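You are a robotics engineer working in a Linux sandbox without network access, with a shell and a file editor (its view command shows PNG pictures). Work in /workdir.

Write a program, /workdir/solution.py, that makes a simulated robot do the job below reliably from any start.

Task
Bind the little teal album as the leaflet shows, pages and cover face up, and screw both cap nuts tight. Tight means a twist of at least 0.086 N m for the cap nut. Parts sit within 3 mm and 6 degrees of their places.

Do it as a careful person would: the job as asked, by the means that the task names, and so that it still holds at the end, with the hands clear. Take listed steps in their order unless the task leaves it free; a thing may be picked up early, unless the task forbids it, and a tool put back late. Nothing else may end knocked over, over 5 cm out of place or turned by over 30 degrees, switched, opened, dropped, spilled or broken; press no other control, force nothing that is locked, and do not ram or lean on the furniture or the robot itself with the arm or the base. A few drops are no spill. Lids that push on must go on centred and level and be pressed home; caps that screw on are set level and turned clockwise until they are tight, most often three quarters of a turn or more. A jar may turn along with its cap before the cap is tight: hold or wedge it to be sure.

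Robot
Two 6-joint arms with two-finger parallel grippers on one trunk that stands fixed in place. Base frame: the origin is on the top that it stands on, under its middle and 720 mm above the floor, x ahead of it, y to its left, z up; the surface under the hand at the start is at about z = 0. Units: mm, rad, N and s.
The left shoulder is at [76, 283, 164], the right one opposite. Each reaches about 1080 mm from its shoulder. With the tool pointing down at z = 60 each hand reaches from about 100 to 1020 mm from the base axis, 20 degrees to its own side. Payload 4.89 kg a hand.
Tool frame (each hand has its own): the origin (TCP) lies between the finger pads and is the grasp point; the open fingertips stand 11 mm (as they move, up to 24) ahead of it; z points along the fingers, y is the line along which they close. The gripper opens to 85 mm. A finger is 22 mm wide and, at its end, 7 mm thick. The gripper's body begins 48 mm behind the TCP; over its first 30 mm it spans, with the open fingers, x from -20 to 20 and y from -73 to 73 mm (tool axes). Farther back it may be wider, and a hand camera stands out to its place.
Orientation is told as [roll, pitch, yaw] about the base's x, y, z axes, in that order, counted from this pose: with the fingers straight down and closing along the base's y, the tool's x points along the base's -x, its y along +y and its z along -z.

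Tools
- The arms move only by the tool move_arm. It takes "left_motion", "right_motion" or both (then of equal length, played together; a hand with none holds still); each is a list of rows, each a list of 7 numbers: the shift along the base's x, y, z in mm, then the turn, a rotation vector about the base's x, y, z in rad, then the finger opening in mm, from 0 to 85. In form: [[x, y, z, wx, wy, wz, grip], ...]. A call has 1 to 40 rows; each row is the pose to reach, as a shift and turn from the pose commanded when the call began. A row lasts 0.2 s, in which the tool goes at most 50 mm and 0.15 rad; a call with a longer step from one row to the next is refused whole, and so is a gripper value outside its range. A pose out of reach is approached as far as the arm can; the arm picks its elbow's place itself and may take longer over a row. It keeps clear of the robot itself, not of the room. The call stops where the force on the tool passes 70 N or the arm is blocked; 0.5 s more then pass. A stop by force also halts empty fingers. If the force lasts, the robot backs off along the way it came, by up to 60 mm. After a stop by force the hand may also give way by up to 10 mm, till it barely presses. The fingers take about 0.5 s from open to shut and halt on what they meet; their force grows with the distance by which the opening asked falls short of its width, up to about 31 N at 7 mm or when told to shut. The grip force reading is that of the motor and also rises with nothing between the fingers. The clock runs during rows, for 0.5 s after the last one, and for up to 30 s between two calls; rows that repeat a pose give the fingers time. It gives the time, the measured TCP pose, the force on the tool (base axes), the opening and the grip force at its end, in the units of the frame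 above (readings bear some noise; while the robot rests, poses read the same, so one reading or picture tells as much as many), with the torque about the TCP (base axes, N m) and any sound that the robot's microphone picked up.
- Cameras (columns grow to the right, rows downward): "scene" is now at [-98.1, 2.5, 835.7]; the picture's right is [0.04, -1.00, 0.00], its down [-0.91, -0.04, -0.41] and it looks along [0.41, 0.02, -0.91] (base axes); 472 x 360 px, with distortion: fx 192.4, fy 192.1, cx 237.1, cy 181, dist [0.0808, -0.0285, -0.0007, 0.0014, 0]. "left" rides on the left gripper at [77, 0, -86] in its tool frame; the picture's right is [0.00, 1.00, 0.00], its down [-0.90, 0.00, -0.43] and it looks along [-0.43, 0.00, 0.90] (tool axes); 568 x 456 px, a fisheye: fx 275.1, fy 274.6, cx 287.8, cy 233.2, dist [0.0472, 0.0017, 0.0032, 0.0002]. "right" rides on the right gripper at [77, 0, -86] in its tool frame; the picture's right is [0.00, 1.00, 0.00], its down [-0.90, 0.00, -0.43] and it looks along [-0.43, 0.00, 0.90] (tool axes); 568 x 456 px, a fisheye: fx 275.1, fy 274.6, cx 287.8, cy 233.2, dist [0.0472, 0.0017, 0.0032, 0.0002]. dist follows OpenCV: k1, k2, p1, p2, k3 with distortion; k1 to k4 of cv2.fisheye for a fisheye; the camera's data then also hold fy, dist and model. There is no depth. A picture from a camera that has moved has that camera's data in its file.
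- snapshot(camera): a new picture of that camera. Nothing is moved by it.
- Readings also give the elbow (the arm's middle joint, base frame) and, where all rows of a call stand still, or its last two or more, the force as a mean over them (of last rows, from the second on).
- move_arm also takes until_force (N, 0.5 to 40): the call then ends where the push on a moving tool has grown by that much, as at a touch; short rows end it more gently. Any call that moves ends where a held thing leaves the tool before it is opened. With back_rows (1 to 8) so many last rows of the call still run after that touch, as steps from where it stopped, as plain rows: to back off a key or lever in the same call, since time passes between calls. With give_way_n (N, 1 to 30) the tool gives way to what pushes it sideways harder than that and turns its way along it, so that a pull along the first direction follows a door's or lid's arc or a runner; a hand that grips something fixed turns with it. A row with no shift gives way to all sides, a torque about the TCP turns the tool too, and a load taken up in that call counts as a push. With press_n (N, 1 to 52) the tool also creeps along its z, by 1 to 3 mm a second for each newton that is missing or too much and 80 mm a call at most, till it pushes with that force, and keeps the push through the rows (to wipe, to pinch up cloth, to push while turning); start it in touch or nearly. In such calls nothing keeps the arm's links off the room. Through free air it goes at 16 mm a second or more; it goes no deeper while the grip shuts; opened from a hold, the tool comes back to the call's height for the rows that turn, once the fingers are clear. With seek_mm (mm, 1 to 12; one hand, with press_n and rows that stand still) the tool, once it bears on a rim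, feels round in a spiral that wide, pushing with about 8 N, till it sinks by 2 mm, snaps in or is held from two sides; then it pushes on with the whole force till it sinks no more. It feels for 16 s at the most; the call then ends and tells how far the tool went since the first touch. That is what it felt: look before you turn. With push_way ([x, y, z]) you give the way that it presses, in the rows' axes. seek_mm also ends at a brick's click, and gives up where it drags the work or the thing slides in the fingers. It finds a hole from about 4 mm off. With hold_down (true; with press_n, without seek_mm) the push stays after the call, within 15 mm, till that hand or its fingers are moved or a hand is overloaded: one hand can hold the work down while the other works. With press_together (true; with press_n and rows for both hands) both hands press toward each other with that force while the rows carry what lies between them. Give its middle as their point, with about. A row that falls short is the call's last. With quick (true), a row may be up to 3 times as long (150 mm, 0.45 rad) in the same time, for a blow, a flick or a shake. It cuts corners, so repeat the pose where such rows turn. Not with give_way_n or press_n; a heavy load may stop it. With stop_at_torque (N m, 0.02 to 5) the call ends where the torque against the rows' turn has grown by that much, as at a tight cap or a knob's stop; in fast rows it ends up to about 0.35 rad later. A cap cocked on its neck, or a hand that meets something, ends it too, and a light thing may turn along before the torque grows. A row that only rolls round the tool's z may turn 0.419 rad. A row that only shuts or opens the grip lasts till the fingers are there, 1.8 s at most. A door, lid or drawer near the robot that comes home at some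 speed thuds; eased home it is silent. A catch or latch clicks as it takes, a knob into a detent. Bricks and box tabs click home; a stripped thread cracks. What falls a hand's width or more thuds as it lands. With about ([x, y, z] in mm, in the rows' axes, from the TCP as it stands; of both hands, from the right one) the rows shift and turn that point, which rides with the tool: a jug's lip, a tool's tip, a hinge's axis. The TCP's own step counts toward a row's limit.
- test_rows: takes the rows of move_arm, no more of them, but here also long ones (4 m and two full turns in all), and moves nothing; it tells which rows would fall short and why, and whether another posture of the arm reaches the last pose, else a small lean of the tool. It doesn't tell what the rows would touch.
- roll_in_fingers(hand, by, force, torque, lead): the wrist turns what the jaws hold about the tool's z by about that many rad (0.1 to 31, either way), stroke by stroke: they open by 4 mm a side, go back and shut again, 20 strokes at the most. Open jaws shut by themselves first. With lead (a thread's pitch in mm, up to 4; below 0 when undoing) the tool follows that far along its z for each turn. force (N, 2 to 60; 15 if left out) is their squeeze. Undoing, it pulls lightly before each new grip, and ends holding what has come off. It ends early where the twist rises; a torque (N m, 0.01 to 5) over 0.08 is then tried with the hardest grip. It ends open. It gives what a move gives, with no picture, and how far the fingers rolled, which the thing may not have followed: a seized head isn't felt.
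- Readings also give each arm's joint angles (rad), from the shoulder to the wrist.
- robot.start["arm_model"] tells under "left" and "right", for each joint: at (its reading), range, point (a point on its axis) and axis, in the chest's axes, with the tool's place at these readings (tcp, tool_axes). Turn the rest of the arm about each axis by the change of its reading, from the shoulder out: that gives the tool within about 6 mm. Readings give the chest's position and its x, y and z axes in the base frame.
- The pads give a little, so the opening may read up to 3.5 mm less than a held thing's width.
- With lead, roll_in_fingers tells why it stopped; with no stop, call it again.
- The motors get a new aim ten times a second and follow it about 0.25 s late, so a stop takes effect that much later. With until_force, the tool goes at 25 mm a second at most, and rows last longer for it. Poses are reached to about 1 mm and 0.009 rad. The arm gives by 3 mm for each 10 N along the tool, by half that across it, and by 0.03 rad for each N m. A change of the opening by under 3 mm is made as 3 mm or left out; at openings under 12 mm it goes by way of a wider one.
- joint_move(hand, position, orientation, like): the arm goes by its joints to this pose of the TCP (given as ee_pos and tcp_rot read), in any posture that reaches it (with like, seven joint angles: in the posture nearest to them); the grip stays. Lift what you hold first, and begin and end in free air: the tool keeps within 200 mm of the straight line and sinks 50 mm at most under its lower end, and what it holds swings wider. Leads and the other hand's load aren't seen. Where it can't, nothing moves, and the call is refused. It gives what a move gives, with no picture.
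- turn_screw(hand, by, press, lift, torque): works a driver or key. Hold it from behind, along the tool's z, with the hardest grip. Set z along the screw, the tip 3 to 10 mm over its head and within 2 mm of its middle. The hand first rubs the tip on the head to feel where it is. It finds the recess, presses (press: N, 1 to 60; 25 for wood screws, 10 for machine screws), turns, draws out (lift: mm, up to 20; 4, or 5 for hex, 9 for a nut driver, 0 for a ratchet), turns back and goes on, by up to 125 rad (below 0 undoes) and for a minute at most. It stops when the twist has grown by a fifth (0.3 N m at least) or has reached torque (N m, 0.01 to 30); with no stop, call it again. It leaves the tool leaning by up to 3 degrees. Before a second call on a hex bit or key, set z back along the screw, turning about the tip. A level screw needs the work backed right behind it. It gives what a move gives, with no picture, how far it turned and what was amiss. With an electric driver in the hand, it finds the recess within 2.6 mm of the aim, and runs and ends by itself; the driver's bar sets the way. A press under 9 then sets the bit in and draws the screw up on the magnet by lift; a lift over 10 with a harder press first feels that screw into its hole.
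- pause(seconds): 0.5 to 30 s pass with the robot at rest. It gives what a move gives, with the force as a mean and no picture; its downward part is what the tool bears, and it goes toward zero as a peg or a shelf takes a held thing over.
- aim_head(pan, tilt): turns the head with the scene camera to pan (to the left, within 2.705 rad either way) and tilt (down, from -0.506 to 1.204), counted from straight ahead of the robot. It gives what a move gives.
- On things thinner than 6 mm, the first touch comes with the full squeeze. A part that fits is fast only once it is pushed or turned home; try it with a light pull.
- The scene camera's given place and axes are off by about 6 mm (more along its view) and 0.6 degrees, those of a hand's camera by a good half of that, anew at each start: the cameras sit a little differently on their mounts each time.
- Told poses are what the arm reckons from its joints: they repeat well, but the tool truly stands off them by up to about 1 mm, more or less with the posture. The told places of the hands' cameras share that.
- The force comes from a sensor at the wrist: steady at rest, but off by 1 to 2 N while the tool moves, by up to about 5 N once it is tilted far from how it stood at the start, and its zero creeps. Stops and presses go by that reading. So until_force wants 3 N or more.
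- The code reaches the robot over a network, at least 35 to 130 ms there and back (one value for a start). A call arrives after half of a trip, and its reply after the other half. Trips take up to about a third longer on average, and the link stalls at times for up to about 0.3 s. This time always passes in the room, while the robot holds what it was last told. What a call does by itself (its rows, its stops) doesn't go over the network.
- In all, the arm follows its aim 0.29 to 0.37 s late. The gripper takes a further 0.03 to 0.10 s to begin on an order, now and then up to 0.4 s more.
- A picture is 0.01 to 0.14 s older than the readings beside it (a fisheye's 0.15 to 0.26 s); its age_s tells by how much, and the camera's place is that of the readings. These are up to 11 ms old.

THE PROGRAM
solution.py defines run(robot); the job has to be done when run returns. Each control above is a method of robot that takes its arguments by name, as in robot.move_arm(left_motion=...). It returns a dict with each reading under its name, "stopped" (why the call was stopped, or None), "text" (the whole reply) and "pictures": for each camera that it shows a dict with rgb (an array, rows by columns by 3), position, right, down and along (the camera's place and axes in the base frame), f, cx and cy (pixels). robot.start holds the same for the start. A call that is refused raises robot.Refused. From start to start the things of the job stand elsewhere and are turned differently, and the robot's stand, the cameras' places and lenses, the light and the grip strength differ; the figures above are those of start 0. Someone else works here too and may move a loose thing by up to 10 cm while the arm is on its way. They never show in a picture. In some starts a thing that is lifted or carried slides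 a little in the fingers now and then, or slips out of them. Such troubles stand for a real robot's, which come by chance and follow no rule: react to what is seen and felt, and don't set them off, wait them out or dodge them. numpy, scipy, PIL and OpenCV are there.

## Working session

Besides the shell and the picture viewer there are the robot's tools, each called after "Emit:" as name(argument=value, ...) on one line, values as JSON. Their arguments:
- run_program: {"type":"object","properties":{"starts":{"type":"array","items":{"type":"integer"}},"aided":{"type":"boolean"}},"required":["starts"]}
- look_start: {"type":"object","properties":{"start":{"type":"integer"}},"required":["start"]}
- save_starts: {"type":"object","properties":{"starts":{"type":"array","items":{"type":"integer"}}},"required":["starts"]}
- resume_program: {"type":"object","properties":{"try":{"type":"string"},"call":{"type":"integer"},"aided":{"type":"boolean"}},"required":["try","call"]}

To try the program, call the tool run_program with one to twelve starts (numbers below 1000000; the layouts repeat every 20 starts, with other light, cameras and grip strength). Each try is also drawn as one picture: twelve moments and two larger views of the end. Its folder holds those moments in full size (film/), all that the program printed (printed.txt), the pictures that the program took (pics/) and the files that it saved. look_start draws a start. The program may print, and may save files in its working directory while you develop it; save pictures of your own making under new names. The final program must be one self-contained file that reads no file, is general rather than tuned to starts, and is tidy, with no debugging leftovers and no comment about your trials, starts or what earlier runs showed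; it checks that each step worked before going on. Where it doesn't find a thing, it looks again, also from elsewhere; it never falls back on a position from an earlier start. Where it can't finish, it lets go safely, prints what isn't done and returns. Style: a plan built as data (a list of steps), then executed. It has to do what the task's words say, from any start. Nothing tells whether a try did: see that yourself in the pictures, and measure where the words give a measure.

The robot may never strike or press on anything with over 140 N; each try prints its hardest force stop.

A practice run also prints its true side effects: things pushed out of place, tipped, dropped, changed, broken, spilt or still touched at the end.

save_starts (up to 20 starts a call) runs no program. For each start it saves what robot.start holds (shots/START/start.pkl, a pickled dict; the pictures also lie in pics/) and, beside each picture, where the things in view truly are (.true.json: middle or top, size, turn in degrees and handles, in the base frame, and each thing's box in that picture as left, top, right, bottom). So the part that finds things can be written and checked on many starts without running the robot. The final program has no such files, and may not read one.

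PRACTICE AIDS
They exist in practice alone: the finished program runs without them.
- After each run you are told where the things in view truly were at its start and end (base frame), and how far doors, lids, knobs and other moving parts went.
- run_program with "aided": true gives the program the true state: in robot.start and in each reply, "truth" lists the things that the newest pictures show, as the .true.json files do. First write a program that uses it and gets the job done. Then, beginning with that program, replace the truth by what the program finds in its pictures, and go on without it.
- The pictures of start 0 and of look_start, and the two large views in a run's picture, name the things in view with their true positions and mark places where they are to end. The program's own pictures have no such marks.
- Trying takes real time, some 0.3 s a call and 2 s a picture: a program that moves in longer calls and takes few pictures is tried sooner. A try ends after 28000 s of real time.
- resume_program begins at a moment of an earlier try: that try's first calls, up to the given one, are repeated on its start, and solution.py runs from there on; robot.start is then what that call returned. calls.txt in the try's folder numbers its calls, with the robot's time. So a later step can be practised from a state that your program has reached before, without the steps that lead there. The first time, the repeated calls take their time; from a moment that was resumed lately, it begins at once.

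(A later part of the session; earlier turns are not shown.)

```bash
cd /workdir && cat src/30_finding.py src/40_hand.py
```

```text
# ---------------------------------------------------------------- finding parts

PLAN_STEP = 2.0
PLAN_HEIGHT = 13.0


def peaks(scores, spacing, count, floor):
    """Row and column of the highest local maxima."""
    tops = cv2.dilate(scores, np.ones((spacing, spacing), np.uint8))
    found = np.argwhere((scores >= tops) & (scores > floor))
    return [tuple(spot) for spot in found[np.argsort(-scores[tuple(found.T)])][:count]]


def mean_under(image, mask):
    return cv2.filter2D(image, -1, (mask / mask.sum()).astype(np.float32), borderType=cv2.BORDER_CONSTANT)


def patch_hints(kind, points, like):
    """Poses at which a patch of the part's colour and size stands out from what is round it."""
    offsets = np.arange(-42, 43) * PLAN_STEP
    x, y = np.meshgrid(offsets, offsets)
    headings = [0.0] if kind is NUT else np.arange(36) * np.pi / 36
    scores = []
    for heading in headings:
        cos, sin = np.cos(heading), np.sin(heading)
        beyond = np.maximum(np.abs(x * cos + y * sin) - kind.length / 2, np.abs(y * cos - x * sin) - kind.width / 2)
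        if kind is NUT:
            beyond = np.hypot(x, y) - kind.width / 2
        scores.append(mean_under(like, beyond < -1) - 1.2 * mean_under(like, (beyond > 3) & (beyond < 10)))
    best, which = np.max(scores, 0), np.argmax(scores, 0)
    return [Part(kind, level(points[spot] + UP * NUT_DOME * (kind is NUT), headings[which[spot]]), best[spot])
            for spot in peaks(best, 11, 4, 0.1)]


def hole_hints(points, like, brightness):
    """Poses of a strip between two dark holes: on wood, its colour does not show it."""
    depth = cv2.GaussianBlur(brightness, None, 2.5) - cv2.GaussianBlur(brightness, None, 0.6)
    scores = depth * cv2.GaussianBlur(like, None, 2.0)
    hints = []
    for first, second in itertools.combinations(peaks(scores, 7, 25, 0.015), 2):
        span = points[second] - points[first]
        line = np.linspace(first, second, 24)[3:-3].round().astype(int)
        between = np.percentile(like[tuple(line.T)], 25)
        if abs(np.linalg.norm(span) - 2 * HOLE_X) < 12 and between > 0.3:
            hints.append(Part(SPACER, level(points[first] + span / 2, np.arctan2(span[1], span[0])),
                              4 * between * min(scores[first], scores[second])))
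    return sorted(hints, key=lambda hint: -hint.score)[:3]


def hints_in(view, kind):
    points, colours, seen = view.plan(PLAN_HEIGHT, PLAN_STEP)
    tints = tint_of(colours, view.grey).astype(np.float32)
    like = (likeness(tints, kind) * seen).astype(np.float32)
    hints = patch_hints(kind, points, like)
    if kind is SPACER:
        hints += hole_hints(points, like, tints[..., 2].copy())
    return hints


def face_marks(kind):
    """Points of the top face that bear its plain colour, and points that must not."""
    if kind is NUT:
        return grid((-5, -2.5, 0, 2.5, 5), (-5, -2.5, 0, 2.5, 5), [-1]), np.zeros((0, 3))
    along = (-60, -52, -28, -20, -12, -4, 4, 12, 20, 28, 52, 60)
    if kind is SPACER:
        return grid(along, (-3, 3), [0]), grid((-HOLE_X, HOLE_X), [0], [-0.5])
    plain, marks = grid(along, (16, 23), [0]), grid((-HOLE_X, HOLE_X), [POST_Y], [0])
    middle = grid((-24, -12, 0, 12, 24), (-18, -9, 0), [0])
    if kind is BACK:
        return middle, grid((-HOLE_X, HOLE_X), [POST_Y], (POST_HEIGHT - 6, POST_HEIGHT - 2))
    if kind is FRONT:
        return plain, np.vstack([marks, marks, middle])
    if kind.relief:
        return plain, np.vstack([marks, grid((-40, 0, 40), (-16, -2), [kind.relief])])
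    return plain, marks


def face_match(kind, pose, views, screens=()):
    """From 0 to 1: how well the face at this pose shows the part's colour and print."""
    plain, marks = (placed(pose, points) for points in face_marks(kind))
    matches = []
    for view in views:
        seen = view.sees(plain, screens)
        if seen.mean() < 0.3 or view.facing(pose) < 0.3:
            continue
        tints = tint_of(view.colours(plain[seen]), view.grey)
        own, spread = np.median(tints, 0), (0.16, 0.2, 0.35)
        if kind is NUT:
            shine = np.ptp(np.percentile(tints[:, 2], (20, 80)))
            match = min(1.0, shine / 0.35) * min(1.0, 1.2 * np.mean(tints[:, 1] < 0.5 * own[1]))
        else:
            match = np.mean(np.linalg.norm((tints - own) / spread, axis=1) < 1)
        match *= min(1.0, 2 * np.sqrt(likeness(own, kind)))
        shown = marks[view.sees(marks, screens)] if len(marks) else marks
        if len(shown):
            tints = tint_of(view.colours(shown), view.grey)
            match *= 0.3 + 0.7 * np.mean(np.clip(np.linalg.norm((tints - own) / spread, axis=1) - 0.3, 0, 1))
        matches.append(match)
    return float(np.mean(matches)) if matches else 0.0


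def nearest_views(pose, views, count=3):
    showing = [view for view in views if view.sees(placed(pose, grid((-8, 8), (-8, 8), [0]))).mean() > 0.6]
    return sorted(showing, key=lambda view: np.linalg.norm(view.camera[:3, 3] - pose[:3, 3]))[:count]


def measured(kind, pose, views, reaches=(8, 5, 3, 2), freedom=LOOSE, screens=()):
    """The part fitted to the views from this first guess, with a score from 0 to 1."""
    fit = fit_outline(kind, pose, views, reaches, freedom, screens)
    return Part(kind, fit.pose, fit.support * face_match(kind, fit.pose, views, screens) * min(1.0, 2 * fit.seen))


def shows_thread(pose, views):
    """Whether the nut's upper face is its flat foot with the dark thread, not its shiny dome."""
    votes = []
    for view in views:
        rim, middle = (tint_of(view.colours(placed(pose, radius * ring(12))), view.grey)[:, 2] for radius in (6.0, 1.2))
        votes.append(np.ptp(np.percentile(rim, (15, 85))) < 0.3 and np.median(rim) - np.median(middle) > 0.5)
    return np.mean(votes) >= 0.5


def stands_out(pose, views):
    """From 0 to 1: how much of a ring round the nut is plainly less yellow than the nut itself."""
    shares = []
    for view in views:
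        own, round_it = (tint_of(view.colours(placed(pose, radius * ring(16) - 3 * UP)), view.grey)[:, 1]
                         for radius in (3, 15))
        shares.append(np.mean(round_it > 0.6 * np.median(own)))
    return float(np.mean(shares))


def on_its_side(pose, views, screens):
    """The nut as it would lie on its side near this pose."""
    lying = frame((NUT.thickness / 2, 0, NUT.width / 2 - NUT.thickness), turn((0, np.pi / 2, 0)))
    fits = {heading: fit_outline(UPTURNED_NUT, level(pose[:3, 3], heading) @ lying, views, (7, 5, 3, 2), (1, 6, 6), screens)
            for heading in np.arange(16) * np.pi / 8}
    heading, fit = max(fits.items(), key=lambda item: item[1].support)
    pose = fit.pose @ inverse(lying)
    score = fit.support * fit.seen * face_match(NUT, pose, views, screens) * stands_out(pose, views) ** 2
    return Part(NUT, pose, score, tipped=1)


def sighted(kind, pose, views, reaches=(8, 5, 3, 2), screens=()):
    """The loose part as measured from this guess; a nut may be upside down or on its side."""
    part = measured(kind, pose, views, reaches, screens=screens)
    if kind is not NUT or not views:
        return part
    fit = fit_outline(UPTURNED_NUT, pose, views, reaches, screens=screens)
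    if fit.support > 0.6 and shows_thread(fit.pose, views):
        return Part(NUT, fit.pose, fit.support * min(1.0, 2 * fit.seen), tipped=2)
    if part.score < 0.6 and shows_thread(pose, views):
        return Part(NUT, pose, 0.4, tipped=2)    # glare on the flat foot may hide its outline
    if part.score < 0.72 and face_match(NUT, part.pose, views, screens) > 0.4:
        lying = on_its_side(at_height(part.pose, pose[2, 3]), views, screens)
        return lying if lying.score > part.score + 0.1 else part
    return part


def in_fingers(expected, view):
    """The held part as the view shows it: where it is expected, unless it has plainly slid.
    One view does not tell how far off a nut is, so a nut is taken to slide only up or down."""
    kind = expected.kind

    def fitted(pose, reaches, freedom):
        fit = fit_outline(kind, pose, [view], reaches, freedom)
        return Part(kind, fit.pose, float(np.nanmean(fit.sides)))
    best = steady = fitted(expected.pose, (2.5, 2), HELD)
    pivot = frame(placed(view.tool, (0, 0, tip_reach(view.opening) - 3)), view.tool[:3, :3])
    slides, freedom = ([(0, 0)], SINKING) if kind is NUT \
        else (grid((0, -7, 7, -15, 15), (0, -0.12, 0.12, -0.26, 0.26, -0.45, 0.45)), SLIDING)
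    for shift, pitch in sorted(slides, key=lambda slide: abs(slide[0]) + 50 * abs(slide[1])):
        if best.score > 0.76:
            break
        guess = pivot @ frame((shift, 0, 0), turn((0, pitch, 0))) @ inverse(pivot) @ expected.pose
        slid = fitted(fitted(guess, (9, 6, 4, 3), freedom).pose, (2, 2), freedom)
        if slid.score > max(best.score, steady.score + 0.12, 0.55):
            best = slid
    return best


def examined(hint, views, screens):
    """The best of the ways in which the part could lie at this hint."""
    kind, views = hint.kind, nearest_views(hint.pose, views, 1 if hint.kind is BACK else 3)
    if kind is NUT:
        turns = [(0, 0, 0)]
    elif kind is SPACER:
        turns = [(0, 0, 0), (0, 0.25, 0), (0, -0.25, 0), (0.9, 0, 0), (-0.9, 0, 0), (1.3, 0, 0), (-1.3, 0, 0)]
    else:
        turns = [(0, 0, 0), (0, 0, np.pi)]
    best = Part(kind, hint.pose)
    for vector in turns:
        part = sighted(kind, hint.pose @ frame(axes=turn(vector)), views, (9, 7, 5, 3, 2), screens)
        if part.score > best.score and -3 < part.middle[2] < 45:
            best = part
        if best.score > 0.8:
            break
    return best


def same_place(first, second):
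    local = placed(inverse(first.pose), second.middle)
    return abs(local[0]) < 0.4 * first.kind.length + 5 and abs(local[1]) < 0.5 * first.kind.width + 2 \
        and (first.kind is NUT or abs(first.pose[:3, 0] @ second.pose[:3, 0]) > 0.9)


def find(kind, views, screens=()):
    """All parts of that kind in the views, but for those behind the screens; the surest first."""
    hints = sorted((hint for view in views for hint in hints_in(view, kind)), key=lambda hint: -hint.score)
    found = []
    for hint in hints[:16]:
        if not any(part.score > 0.7 and same_place(part, hint) for part in found):
            found.append(examined(hint, views, screens))
    parts = []
    for part in sorted(found, key=lambda part: -part.score):
        if part.score > 0.1 and not any(same_place(other, part) for other in parts):
            parts.append(part)
    return parts


def find_leaflet(board, views):
    """The middle of the leaflet's foot: a pale strip on the wood behind the board."""
    x, y = np.meshgrid(np.arange(-380, 381, 2.0), np.arange(BOARD.width / 2 + 2, 290, 2.0))
    points = placed(board, np.stack([x, y, np.full_like(x, 2 - BOARD.thickness)], -1))
    pale = []
    for view in views:
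        tints = tint_of(view.colours(points), view.grey)
        paleness = np.clip((tints[..., 1] - tints[..., 0] + 0.46) / 0.14, 0, 1)
        pale.append(np.where(view.sees(points), paleness, 1.0))
    pale = np.sort(pale, 0)[:2].mean(0).astype(np.float32)
    along, behind = np.meshgrid(np.abs(np.arange(-115, 116) * 2.0), np.arange(-15, 16) * 2.0)
    end, strip = LEAFLET_LENGTH / 2, behind > 0
    scores = mean_under(pale, strip & (along < end)) + mean_under(pale, strip & (along < end) & (along > end - 20)) \
        - mean_under(pale, strip & (along > end)) - mean_under(pale, ~strip & (behind > -10) & (along < end))
    row, column = np.unravel_index(scores.argmax(), scores.shape)
    if scores[row, column] < 0.7:
        return None
    return board @ frame((x[row, column], y[row, column], -BOARD.thickness))


# ---------------------------------------------------------------- the hands

WRIST_BEHIND, WRIST_OFFSET, WRIST_LINK = 242.0, 134.0, 100.0
WRIST_NEAREST, FOLD_NEAREST = 205.0, 156.0
WRIST_SWEEP = 2.85
HARDEST_GRIP = 60.0


class Hand:
    """One arm with its gripper and camera."""

    def __init__(self, robot, name):
        self.robot, self.name = robot, name
        self.side = 1 if name == "left" else -1
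        self.base = np.array(robot.start["arm_model"][name]["point"][0][:2])
        self.shoulder_height = robot.start["chest position"][2]
        self.reply = robot.start
        self.bias = np.zeros(3)
        self.aim = self.pose
        self.grip = 85.0
        self.eye = Eye(inverse(self.pose) @ told_camera(robot.start["pictures"][name]))
        self.sightings = []
        self.jig = None      # the back cover's pose, as this hand measures it
        self.unsure = False  # whether that has to be measured anew
        self.load = None     # the part in the fingers, with its pose in the tool frame
        self.outlook = None  # the view of the board's end from where this hand waits

    def reading(self, what):
        return self.reply[f"{self.name}_{what}"]

    @property
    def pose(self):
        axes = Rotation.from_euler("xyz", self.reading("tcp_rot")).as_matrix() @ FINGERS_DOWN
        return frame(self.reading("ee_pos") + self.bias, axes)

    @property
    def opening(self):
        return self.reading("opening")

    def wrist_place(self, tool):
        return tool[:2, 3] - WRIST_BEHIND * tool[:2, 2] - self.base

    def wrist_angle(self, tool):
        """How far the last joint stands from the middle of its range, and the arm's pan."""
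        x, y = self.wrist_place(tool)
        pan = np.arctan2(y, x) + self.side * np.arcsin(min(1.0, WRIST_OFFSET / np.hypot(x, y)))
        return wrapped(yaw_and_lean(tool)[0] - pan), pan

    def upright_over(self, spot):
        """The fingers straight down at the spot, with the wrist in the middle of its range."""
        return tool_pose(spot, self.wrist_angle(frame(spot, FINGERS_DOWN))[1])

    def fold(self, tool):
        """The distance from the shoulder to the forearm's end."""
        pan = self.wrist_angle(tool)[1]
        ahead = np.array([np.cos(pan), np.sin(pan), 0])
        end = tool[:3, 3] - WRIST_BEHIND * tool[:3, 2] + WRIST_LINK * unit(np.cross(np.cross(UP, ahead), tool[:3, 2]))
        return np.hypot(ahead[:2] @ (end[:2] - self.base), end[2] - self.shoulder_height)

    def reaches(self, tool, spare=0.0):
        return np.hypot(*self.wrist_place(tool)) > WRIST_NEAREST + spare and self.fold(tool) > FOLD_NEAREST + spare \
            and abs(self.wrist_angle(tool)[0]) < WRIST_SWEEP - 0.03 * spare

    def hull(self, tool, opening=None):
        """Points round the gripper, the camera and the load, with the tool at this pose."""
        points = [finger_points(self.grip if opening is None else opening), BODY_POINTS]
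        return placed(tool, np.vstack(points + ([self.load.box().corners()] if self.load else [])))

    def way(self, start, goal, step, turn_step=0.13):
        """Poses along the straight line, turning the way that the wrist's range allows."""
        yaws = [sum(self.wrist_angle(pose)) for pose in (start, goal)]
        leans = [yaw_and_lean(pose)[1] for pose in (start, goal)]
        angle = np.hypot(yaws[1] - yaws[0], np.linalg.norm(leans[1] - leans[0]))
        shift = goal[:3, 3] - start[:3, 3]
        count = int(np.ceil(max(np.linalg.norm(shift) / step, angle / turn_step, 0.5)))
        return [tool_pose(start[:3, 3] + t * shift, yaws[0] + t * (yaws[1] - yaws[0]),
                          leans[0] + t * (leans[1] - leans[0])) for t in np.arange(1, count + 1) / count]

    def path(self, goals, step):
        poses = [self.aim]
        for goal in goals:
            poses += self.way(poses[-1], goal, step)
        return poses[1:]

    def rows(self, poses):
        rows, turned = [], np.zeros(3)
        for pose in poses:
            vector = turn_between(self.aim, pose)
            turned = min(vector, vector - 2 * np.pi * unit(vector), key=lambda way: np.linalg.norm(way - turned))
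            rows.append([*map(float, pose[:3, 3] - self.aim[:3, 3]), *map(float, turned), float(self.grip)])
        return {f"{self.name}_motion": rows}

    def can_follow(self, goals):
        """Whether the arm can go through these poses without meeting the robot or a joint's end."""
        poses = self.path(goals, 25.0)
        poses = poses[::-int(np.ceil(len(poses) / 40))][::-1]
        return "fall short" not in self.robot.test_rows(**self.rows(poses))["text"]

    def play(self, poses, **options):
        """Run through the poses. Gives the reason for a stop, or None."""
        while poses:
            count = 1
            while count < min(len(poses), 40) and np.linalg.norm(turn_between(self.aim, poses[count])) < 2.7:
                count += 1
            self.reply = self.robot.move_arm(**self.rows(poses[:count]), **options)
            self.aim, poses = poses[count - 1], poses[count:]
            miss = self.pose[:3, 3] - self.aim[:3, 3]
            if self.reply["stopped"] or np.linalg.norm(miss) > 6:
                self.aim = self.pose
                return self.reply["stopped"] or "fell short"
            if not options:
                self.aim = frame(self.aim[:3, 3] + 0.3 * miss,
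                                 turn(0.3 * turn_between(self.aim, self.pose)) @ self.aim[:3, :3])
        return None

    def move(self, *goals, grip=None, step=40.0):
        """Move through free air and come to rest."""
        self.grip = self.grip if grip is None else grip
        poses = self.path(goals, step)
        stopped = self.play(poses + poses[-1:] * 2)
        if stopped:
            raise Mishap(f"the {self.name} hand was stopped: {stopped}")

    def feel(self, goal, force=3.0, step=1.0):
        """Move slowly toward the goal; True if something was touched on the way."""
        stopped = self.play(self.path([goal], step), until_force=force)
        note("feel", stopped and stopped[:70], desc(self.pose), self.reading("force"))  #DEV
        return stopped is not None

    def settle(self, goal, grip=None):
        """Come down to this pose, and again if the arm stops beside it."""
        nudge = np.zeros(3)
        for _ in range(4):
            self.move(shifted(goal, nudge + UP * 3), shifted(goal, nudge), grip=grip, step=4.0)
            miss = (goal - self.pose)[:3, 3] * (1, 1, 0)
            if np.linalg.norm(miss) < 0.45:
                return
            nudge += 0.5 * miss

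    def wipe(self, *shifts):
        """Move sideways through these shifts while pressing down on what is under the fingertips."""
        poses = self.path([shifted(self.aim, shift) for shift in shifts], 3.5)
        self.play([self.aim] * 4 + poses + poses[-1:] * 2, press_n=5.0, push_way=[0.0, 0.0, -1.0])
        note("wipe", self.reply["stopped"], desc(self.pose), self.reading("force"))  #DEV
        self.aim = self.pose

    def roll(self, angle, torque):
        """Screw on what stands between the fingers. Gives the angle turned and the torque it withstood."""
        self.reply = self.robot.roll_in_fingers(hand=self.name, by=angle, force=HARDEST_GRIP,
                                                torque=torque, lead=THREAD_PITCH)
        self.aim, self.grip, self.load = self.pose, self.opening, None
        stopped = self.reply["stopped"] or ""
        note("roll", self.reply["fingers rolled"], self.reply["strokes"], torque, stopped, desc(self.pose), self.reply.get("sounds", ""))  #DEV
        slipped = re.search(r"at about ([\d.]+) N m", stopped)
        if stopped and not slipped and "torque asked for" not in stopped:
            raise Mishap(f"the {self.name} hand could not turn the cap nut: {stopped}")
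        return self.reply["fingers rolled"], float(slipped[1]) if slipped else torque if stopped else 0.0

        self.grip = opening
        self.play([self.aim] * 4)

    @property
    def holding(self):
        return self.load is not None and self.opening > self.grip + 1.2

    def look(self):
        picture = self.robot.snapshot(camera=self.name)["pictures"][self.name]
        self.sightings.append((shifted(self.pose, -self.bias), told_camera(picture)))
        return View(picture, self.eye, self.opening)

    def reconcile(self):
        """Tie the pose readings to the cameras' told places, which are the steadier of the two."""
        system = np.vstack([np.hstack([tool[:3, :3], np.eye(3)]) for tool, _ in self.sightings])
        gaps = np.concatenate([camera[:3, 3] - tool[:3, 3] for tool, camera in self.sightings])
        found = np.linalg.solve(system.T @ system + np.diag([0, 0, 0, 0.1, 0.1, 1.0]), system.T @ gaps)
        axes = Rotation.from_matrix([tool[:3, :3].T @ camera[:3, :3] for tool, camera in self.sightings])
        self.eye.mount = frame(found[:3], axes.mean().as_matrix())
        self.aim, self.bias = shifted(self.aim, found[3:] - self.bias), found[3:]
```

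```bash
cd /workdir && cat -n src/50_bench.py
```

```text
     1	# ---------------------------------------------------------------- the bench
     2	
     3	CERTAIN, SURE, PLAUSIBLE = 0.62, 0.48, 0.33
     4	CLEAR_HEIGHT = 46.0
     5	DROOP = 16.0    # room left under a carried leaf, which may tip in the fingers
     6	
     7	
     8	class Bench:
     9	    """What is known of the table: the board, the leaflet, the album and the loose parts."""
    10	
    11	    def __init__(self, board, leaflet, wanted):
    12	        self.board, self.wanted = board, Counter(wanted)
    13	        self.jig = board @ frame((0, JIG_Y, BACK.thickness))
    14	        self.bound, self.loose = [], []
    15	        self.height = self.crest = 0.0    # of the stack's top face and of its photos, over the back cover
    16	        self.floors = [Box.spanning(board, (-900, 900), (-900, 900), (-50, -BOARD.thickness)),
    17	                       Part(BOARD, board).box()]
    18	        self.rests = [Box.spanning(board @ frame((x, y, 0)), (-REST_WIDTH / 2, REST_WIDTH / 2),
    19	                                   (-length / 2, length / 2), (0, REST_HEIGHT)) for x, y, length in RESTS]
    20	        self.leaflet = Box.spanning(leaflet @ frame(axes=turn((-LEAFLET_LEAN, 0, 0))),
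    21	                                    (-LEAFLET_LENGTH / 2, LEAFLET_LENGTH / 2), (0, LEAFLET_DEPTH), (0, LEAFLET_HEIGHT))
    22	
    23	    def obstacles(self, without=()):
    24	        """Boxes round all that stands or lies on the board."""
    25	        album = [Box.spanning(self.jig, (-75, 75), (-36.5, 36.5), (-BACK.thickness, 0.3)),
    26	                 Box.spanning(self.jig, (-67, 67), (-28.5, 28.5), (-BACK.thickness, self.crest))]
    27	        album += [Box.spanning(self.jig @ frame((x, POST_Y, 0)), (-2.5, 2.5), (-2.5, 2.5), (0, POST_HEIGHT))
    28	                  for x in (-HOLE_X, HOLE_X)]
    29	        return self.rests + album + [part.box() for part in self.bound + self.loose if part not in without]
    30	
    31	    def bind(self, part):
    32	        self.bound.append(part)
    33	        self.wanted[part.kind] -= 1
    34	        if part.kind is not NUT:
    35	            self.height += part.kind.thickness
    36	            self.crest = max(self.crest, self.height + part.kind.relief)
    37	
    38	    def follow(self, motion):
    39	        """Move the board and all that is on it."""
    40	        self.board, self.jig = motion @ self.board, motion @ self.jig
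    41	        for thing in self.floors + self.rests + self.bound + self.loose:
    42	            thing.pose = motion @ thing.pose
    43	
    44	    def lying(self, kind):
    45	        return [part for part in self.loose if part.kind is kind]
    46	
    47	    def refresh(self, views):
    48	        """Drop the loose parts that these views show to be gone, and add the missing ones."""
    49	        for part in list(self.loose):
    50	            points = part.box().corners()
    51	            showing = [view for view in nearest_views(part.pose, views)
    52	                       if view.sees(points, [self.leaflet]).mean() > 0.7 and view.facing(part.pose) > 0.45
    53	                       and np.linalg.norm(view.camera[:2, 3] - part.middle[:2]) < 0.9 * view.camera[2, 3]]
    54	            if showing and not self.on_posts(part):
    55	                now = sighted(part.kind, part.pose, showing)
    56	                if now.score < PLAUSIBLE:
    57	                    note("gone", part.kind.name, desc(part.pose), round(now.score, 2))  #DEV
    58	                    self.loose.remove(part)
    59	                elif apart(now, part) > 3:
    60	                    note("shifted", part.kind.name, desc(part.pose), "to", desc(now.pose), round(now.score, 2))  #DEV
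    61	                    part.pose, part.tipped = now.pose, now.tipped
    62	        screens = [self.leaflet] + [part.box().widened(2.0) for part in self.bound if part.kind is NUT]
    63	        for kind, count in self.wanted.items():
    64	            if len(self.lying(kind)) < count:
    65	                for part in find(kind, views, screens):
    66	                    part = self.rested(part, nearest_views(part.pose, views)) if kind is NUT and part.score > SURE else part
    67	                    known = any(other.kind is kind and same_place(other, part) for other in self.loose) \
    68	                        or any(other.kind is kind and apart(other, part) < 3.5 for other in self.bound)
    69	                    if part.score > SURE and not known and len(self.lying(kind)) < count:
    70	                        note("found", kind.name, desc(part.pose), round(part.score, 2))  #DEV
    71	                        self.loose.append(part)
    72	
    73	    def rested(self, nut, views):
    74	        """The nut moved along the line of sight till it stands on something, if it fits the views
    75	        there too: one view does not tell how far off it is."""
    76	        poses = []
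    77	        for view in views[:1]:
    78	            start = view.camera[:3, 3] - UP * NUT.thickness / 2
    79	            ray = nut.middle - UP * NUT.thickness - start
    80	            for box in self.floors + [box for box in self.obstacles() if box.half[:2].min() > 20]:
    81	                reach = box.entry(start, ray)
    82	                if abs(reach - 1) < 0.4 and box.distance(start + reach * ray + UP) > 0.5:
    83	                    poses.append(shifted(nut.pose, (reach - 1) * ray))
    84	        poses.sort(key=lambda pose: -pose[2, 3])
    85	        return next((replace(nut, pose=pose) for pose in poses if sighted(NUT, pose, views).score > 0.8 * nut.score), nut)
    86	
    87	    def lying_on(self, part):
    88	        """The loose parts that would be lifted along with this one."""
    89	        above = []
    90	        for other in self.loose:
    91	            x, y, z = placed(inverse(part.pose), other.underside()).T
    92	            over = (np.abs(x) < part.kind.length / 2) & (np.abs(y) < part.kind.width / 2)
    93	            if other is not part and over.any() and np.median(z[over]) > -0.5 * part.kind.thickness - 0.5:
    94	                above.append(other)
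    95	        return above
    96	
    97	    def on_album(self):
    98	        return self.lying_on(Part(BACK, self.jig))
    99	
   100	    def on_posts(self, part):
   101	        """Whether a leaf has both posts in its holes, or a nut has one in its thread."""
   102	        if part.kind is NUT:
   103	            x, y, z = placed(inverse(self.jig), part.middle)
   104	            return np.hypot(abs(x) - HOLE_X, y - POST_Y) < 3.5 and z < POST_HEIGHT + NUT.thickness - 1
   105	        x, y, z = placed(inverse(self.jig), part.holes()).T
   106	        return np.hypot(np.abs(x) - HOLE_X, y - POST_Y).max() < 3.5 and z.max() < POST_HEIGHT + 1
   107	
   108	    def free_posts(self):
   109	        capped = [np.sign(placed(inverse(self.jig), part.middle)[0]) for part in self.bound if part.kind is NUT]
   110	        return [side * HOLE_X for side in (-1, 1) if side not in capped]
   111	
   112	    def floor_under(self, points):
   113	        """The height of the board or the table under each of these points."""
   114	        points = points + 10 * UP
   115	        return points[..., 2] - np.min([box.entry(points, -UP) for box in self.floors], 0)
   116	
   117	    def stands_level(self, nut):
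   118	        """Whether a nut stands squarely on the board or the table, leaning on nothing."""
   119	        floors = self.floor_under(nut.middle + 1.5 * ring(12))
   120	        foot = at_height(nut.pose, floors[0] + 1.5)[:3, 3]
   121	        return np.abs(nut.middle[2] - NUT.thickness - floors).max() < 4.0 and np.ptp(floors) < 1 \
   122	            and all(box.distance(foot + 12 * ring(24)).min() > 0.2 for box in self.floors + self.obstacles([nut]))
   123	
   124	    def settled(self, part, views):
   125	        """The part measured anew as lying flat on the board or the table, if it does."""
   126	        kind, floor = part.kind, self.floor_under(part.middle)
   127	        flat = level((*part.middle[:2], floor + kind.thickness), heading_of(part.pose))
   128	        if kind is NUT:
   129	            if not self.stands_level(part):
   130	                return part
   131	            return replace(part, pose=flat if part.tipped else fit_outline(NUT, flat, views, (3, 2, 2), LYING).pose)
   132	        gaps = part.underside()[:, 2] - floor
   133	        if abs(gaps.mean()) > 1.3 or np.abs(gaps).max() > 2.6:
   134	            return part
   135	        lying = measured(kind, flat, views, (3, 2, 2), LYING)
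   136	        return lying if lying.score > 0.9 * part.score else part
   137	
   138	    def allows(self, hand, tool, opening=None, spare=0.0):
   139	        """Whether the hand can stand at this pose, clear of the leaflet."""
   140	        return hand.reaches(tool, spare) and self.leaflet.distance(hand.hull(tool, opening)).min() > 4 + spare
   141	
   142	    def routes(self, hand, goal):
   143	        """Lists of poses that lead to the goal, over what lies on the table and round the leaflet."""
   144	        height = CLEAR_HEIGHT + DROOP * bool(hand.load and hand.load.kind is not NUT)
   145	        start, end = (shifted(pose, UP * max(0.0, height - hand.hull(pose)[:, 2].min())) for pose in (hand.aim, goal))
   146	        ways = [[]]
   147	        for x, y in (end[:2, 3], start[:2, 3], self.jig[:2, 3], (self.jig[0, 3] + 30, 200 * hand.side),
   148	                     (330, 330 * hand.side), (330, 60 * hand.side)):
   149	            spot = (x, y, max(start[2, 3], end[2, 3]))
   150	            ways.append([frame(spot, start[:3, :3]), frame(spot, end[:3, :3])])
   151	        for way in ways:
   152	            if all(self.allows(hand, pose, spare=-2.5) for pose in hand.path([start, *way, end], 20.0)[2:]):
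   153	                yield [start, *way, end, goal]
   154	
   155	    def free_places(self, hand, kind, near):
   156	        """Poses at which a part could lie flat on the board with room for the fingers, nearest first."""
   157	        obstacles = self.obstacles()
   158	        along, across = (26, 26) if kind is NUT else (kind.length / 2 + 6, kind.width / 2 + 16)
   159	        patch = grid(np.linspace(-along, along, 21), np.linspace(-across, across, 13), [2 - kind.thickness])
   160	        spots = placed(self.board, grid(np.arange(-400, 401, 20), np.arange(-90, 91, 15), [kind.thickness]))
   161	        for spot in sorted(spots, key=lambda spot: np.linalg.norm(spot[:2] - near[:2, 3])):
   162	            for heading in heading_of(self.board) + np.arange(4) * np.pi / 2:
   163	                points = placed(level(spot, heading), patch)
   164	                if hand.fold(frame(spot, FINGERS_DOWN)) > FOLD_NEAREST + 12 \
   165	                        and self.floors[1].distance(points - 3 * UP).max() < 3 \
   166	                        and all(box.distance(points).min() > 3 and np.isinf(box.entry(points, UP)).all()
   167	                                for box in obstacles if box.distance(spot) < 110):
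   168	                    yield level(spot, heading)
   169	
   170	
   171	def apart(first, second):
   172	    """How far two poses of a part lie apart, at its middle or at its ends."""
   173	    reach = 0 if first.kind is NUT else first.kind.length / 2
   174	    ends = [placed(part.pose, grid((-reach, reach), [0], [0])) for part in (first, second)]
   175	    return min(np.linalg.norm(ends[0] - other, axis=1).max() for other in (ends[1], ends[1][::-1]))
   176	
   177	
   178	# ---------------------------------------------------------------- choosing a grasp
   179	
   180	OVERHANG = 2.5
   181	MOST_OVERHANG = 8.0
   182	
   183	
   184	@dataclass
   185	class Grasp:
   186	    """The tool's pose for shutting the fingers across a part, and their opening before."""
   187	    tool: np.ndarray
   188	    opening: float
   189	    grounded: bool    # the fingertips have to go down to the floor
   190	    cost: float
   191	
   192	    def approach(self):
   193	        """The poses before, at and after the grasp."""
   194	        return advanced(self.tool, -60), self.tool, shifted(self.tool, UP * 35)
   195	
   196	
   197	def overhang(kind, held):
   198	    """How far the fingers reach below a part that has this pose in the tool frame."""
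   199	    return -placed(inverse(held), finger_points(kind.width))[:, 2].min() - kind.thickness
   200	
   201	
   202	def on_edge(part):
   203	    """Whether a strip leans so steeply that the fingers will take it by its faces."""
   204	    return part.kind is SPACER and abs(part.pose[2, 1]) > 0.48
   205	
   206	
   207	def stances(part):
   208	    """Ways to set the fingers across a part: their axes, the offset along it, and a cost."""
   209	    if part.kind is NUT:
   210	        yaws = heading_of(part.pose) + np.array([0, np.pi]) if part.tipped == 1 else np.arange(24) * np.pi / 12
   211	        for yaw, pitch, offset in grid(yaws, np.arange(-4, 5) * 0.15, (0, -3.5, 3.5, -7, 7)):
   212	            yield tool_pose((0, 0, 0), yaw, (0, pitch, 0))[:3, :3], offset, \
   213	                2 * abs(pitch) + 0.08 * abs(offset) + bool(pitch or offset)
   214	        return
   215	    roll = np.arctan2(part.pose[2, 1], part.pose[2, 2])
   216	    askew = [roll] if on_edge(part) else [0.0] if abs(roll) < 0.03 else roll * np.array([0, 0.35, 0.7, 1])
   217	    for flip, off_roll, pitch, offset in grid((0, np.pi), askew, (0, -0.16, 0.16, -0.26, 0.26, -0.36, 0.36, -0.48, 0.48),
   218	                                              (0, -8, 8, -16, 16, -25, 25, -35, 35, -46, 46, -56, 56)):
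   219	        axes = part.pose[:3, :3] @ turn((-off_roll, 0, 0)) @ turn((0, pitch, 0)) @ turn(UP * flip) @ FINGERS_DOWN
   220	        yield axes, offset, 2.5 * abs(pitch) + 2 * abs(off_roll) + 0.012 * abs(offset) + (abs(offset) > 40)
   221	
   222	
   223	def grasp_at(part, axes, offset, opening, floors, obstacles):
   224	    """The grasp with the fingers sunk as deep round the part as is useful and possible."""
   225	    kind, tip = part.kind, tip_reach(part.kind.width)
   226	    along = axes[:, 0] if kind is NUT else part.pose[:3, 0]
   227	    tool = advanced(frame(placed(part.pose, (0, 0, -kind.thickness / 2)) + offset * along, axes), -tip)
   228	    pitch, roll = np.abs(axes[:, 2] @ part.pose[:3, :2])
   229	    useful = 3.0 if kind is NUT else kind.width / 2 * roll - FINGER_WIDTH / 4 * pitch + kind.thickness / 2 + OVERHANG
   230	    sweep = [finger_points(width) for width in (kind.width, opening)]
   231	    starts = placed(advanced(tool, -100), np.vstack([*sweep, BODY_POINTS]))
   232	    to_floor, to_obstacle = (min((box.entry(starts, axes[:, 2]).min() for box in boxes), default=np.inf) - 100
   233	                             for boxes in (floors, obstacles))
   234	    grounded = kind is not NUT and to_floor < min(useful - 0.5, to_obstacle - 1.2)
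   235	    tool = advanced(tool, to_floor if grounded else min(useful, to_floor - 0.6, to_obstacle - 0.8))
   236	    held = inverse(tool) @ part.pose
   237	    if kind is NUT:
   238	        bite, enough = tip - placed(held, (0, 0, -NUT_DOME))[2], 5.4
   239	    elif on_edge(part):
   240	        bite, enough = tip - placed(held, (offset, 0, 0))[2], 4.0
   241	    else:
   242	        rims = [placed(held, grid(offset + np.linspace(-20, 20, 41), [side * kind.width / 2], [0])) for side in (-1, 1)]
   243	        bite = min(tip - rim[np.abs(rim[:, 0]) < FINGER_WIDTH / 2, 2].min(initial=np.inf) for rim in rims)
   244	        # The pads' straight ends ride up a thin edge; their corners do not.
   245	        bite, enough = bite - 1.5 * (pitch < 0.11), 3.0
   246	    if bite < 0.42 * enough:
   247	        return None
   248	    cost = 2.5 * max(0.0, 1 - bite / enough) + 0.3 * grounded + 0.3 * (opening < kind.width + 7) \
   249	        + 0.03 * (useful - min(useful, to_obstacle))
   250	    return Grasp(tool, opening, grounded, cost + (overhang(kind, held) > MOST_OVERHANG - 1))
   251	
   252	
   253	def grasps(bench, hand, part, without=()):
   254	    """The feasible grasps, best first."""
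   255	    floors, near, found = [bench.floors[0], bench.floors[1].widened(1.0)], [], []
   256	    for box in bench.obstacles([part, *without]):
   257	        if box.half[:2].min() > 20 and np.isfinite(box.entry(part.middle + 3 * UP, -UP)):
   258	            floors.append(box.widened(1.0))
   259	        elif box.distance(part.middle) < 130:
   260	            near.append(box)
   261	    if part.failures % 2 and part.kind is not NUT and not on_edge(part):    # it may lie on something unseen
   262	        floors.append(Box.spanning(part.pose, (-90, 90), (-60, 60), (-part.kind.thickness - 5, -part.kind.thickness)))
   263	    for axes, offset, cost in sorted(stances(part), key=lambda stance: stance[2]):
   264	        while found and found[0].cost <= cost:
   265	            yield found.pop(0)
   266	        for spare, margin in ((8.0, 3.0), (8.0, 1.5), (4.5, 1.0)):
   267	            grasp = grasp_at(part, axes, offset, part.kind.width + spare, floors, [box.widened(margin) for box in near])
   268	            if grasp and all(bench.allows(hand, advanced(grasp.tool, -back), grasp.opening, 1.0) for back in (0, 60)):
   269	                grasp.cost += cost + 0.1 * (3 - margin) + 0.04 * abs(hand.wrist_angle(grasp.tool)[0]) \
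   270	                    + 0.15 * (not bench.allows(hand, grasp.tool, grasp.opening, 7.0))
   271	                found = sorted(found + [grasp], key=lambda grasp: grasp.cost)
   272	    yield from found
   273	
   274	
   275	def best_grasp(bench, hand, part, without=()):
   276	    return next(grasps(bench, hand, part, without), None)
   277	
   278	
   279	def swing(place, first, last):
   280	    """Poses that pitch the tool about its fingertips, just over a nut at this place."""
   281	    return [advanced(tool_pose(place[:3, 3] + UP * 3, heading_of(place), (0, pitch, 0)), -tip_reach(NUT.width))
   282	            for pitch in np.linspace(first, last, int(abs(last - first) / 0.12) + 2)]
   283	
   284	
   285	# ---------------------------------------------------------------- pushing a part clear
   286	
   287	def rim_spots(part):
   288	    """Spots on the part's upper rim, each with the level direction into the part and a cost."""
   289	    kind = part.kind
   290	    if kind is NUT:
   291	        return [(placed(part.pose, -way * kind.width / 2 - UP * NUT_DOME), part.pose[:3, :3] @ way, 0) for way in ring(12)]
   292	    ends = [((side * kind.length / 2, y, 0), -side * part.pose[:3, 0], abs(y))
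   293	            for side in (-1, 1) for y in ((0,) if kind is SPACER else (0, -17, 17))]
   294	    edges = [((x, side * kind.width / 2, 0), -side * part.pose[:3, 1], abs(x) / 3)
   295	             for side in (-1, 1) for x in (0, -50, 50, -63, 63)]
   296	    # Pushed up or down its slope, a steep leaf could turn on its face.
   297	    return [(placed(part.pose, spot), unit(way * (1, 1, 0)), cost) for spot, way, cost in ends + edges
   298	            if kind is SPACER or abs(way[2]) < 0.3]
   299	
   300	
   301	def pushes(bench, hand, part, tried):
   302	    """Ways to push a part to where it can be grasped: the pose of the shut fingers beside it, and
   303	    their shift. Short pushes come first, and those unlike the ones already tried."""
   304	    kind = part.kind
   305	    boxes = bench.floors + [box.widened(1.5) for box in bench.obstacles([part]) if box.distance(part.middle) < 260]
   306	
   307	    def swept(points, shift):
   308	        return points + np.linspace(0, 1, 30)[:, None, None] * shift
   309	
   310	    def helps(shift):
   311	        """Whether the part can slide that far and then be grasped well."""
   312	        sole = part.underside() + 1.5 * UP
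   313	        flat = Part(kind, level((*(part.middle + shift)[:2], bench.board[2, 3] + kind.thickness), heading_of(part.pose)))
   314	        lies_flat = all(box.distance(flat.underside() + UP).min() > 0 for box in boxes)
   315	        grasp = all(box.distance(swept(sole, shift)).min() > min(0, box.distance(sole).min()) - 1 for box in boxes) \
   316	            and best_grasp(bench, hand, flat if lies_flat else Part(kind, shifted(part.pose, shift)), [part])
   317	        return grasp and grasp.cost < 1.7
   318	
   319	    def fingers_for(spot, shift):
   320	        way = unit(shift)
   321	        for pitch, turned in itertools.product((0, 0.35, -0.35), np.arange(4) * np.pi / 2):
   322	            tool = tool_pose((0, 0, 0), np.arctan2(way[1], way[0]) + turned, (0, pitch, 0))
   323	            points = hand.hull(tool, 0.0)
   324	            tip = points[points[:, 2].argmin(), 2]
   325	            low = points[points[:, 2] < tip + 16]
   326	            tool = shifted(tool, spot + UP * (60 - tip) - low.mean(0) * (1, 1, 0) - way * (np.ptp(low @ way) / 2 + 4))
   327	            room = min(box.entry(swept(hand.hull(tool, 0.0), shift), -UP).min() for box in boxes)
   328	            tool = shifted(tool, -UP * min(room - 0.3, 60 + kind.thickness + 2))
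   329	            if room > 61.2 and all(bench.allows(hand, shifted(tool, share * shift), 0.0, 3.0) for share in (0, 0.5, 1)):
   330	                yield tool, shift
   331	
   332	    def repeats(way):
   333	        return sum(unit(old) @ way > 0.7 for old in tried)
   334	
   335	    options = [(distance + cost + 70 * repeats(way), spot, (distance + 8) * way)
   336	               for spot, way, cost in rim_spots(part) for distance in (20, 45, 75, 105) if repeats(way) < 3]
   337	    options.sort(key=lambda option: option[0])
   338	    for wary in (True, False):
   339	        for _, spot, shift in options:
   340	            if next(fingers_for(spot, shift), None) and (not wary or helps(shift - 8 * unit(shift))):
   341	                yield from fingers_for(spot, shift)
```

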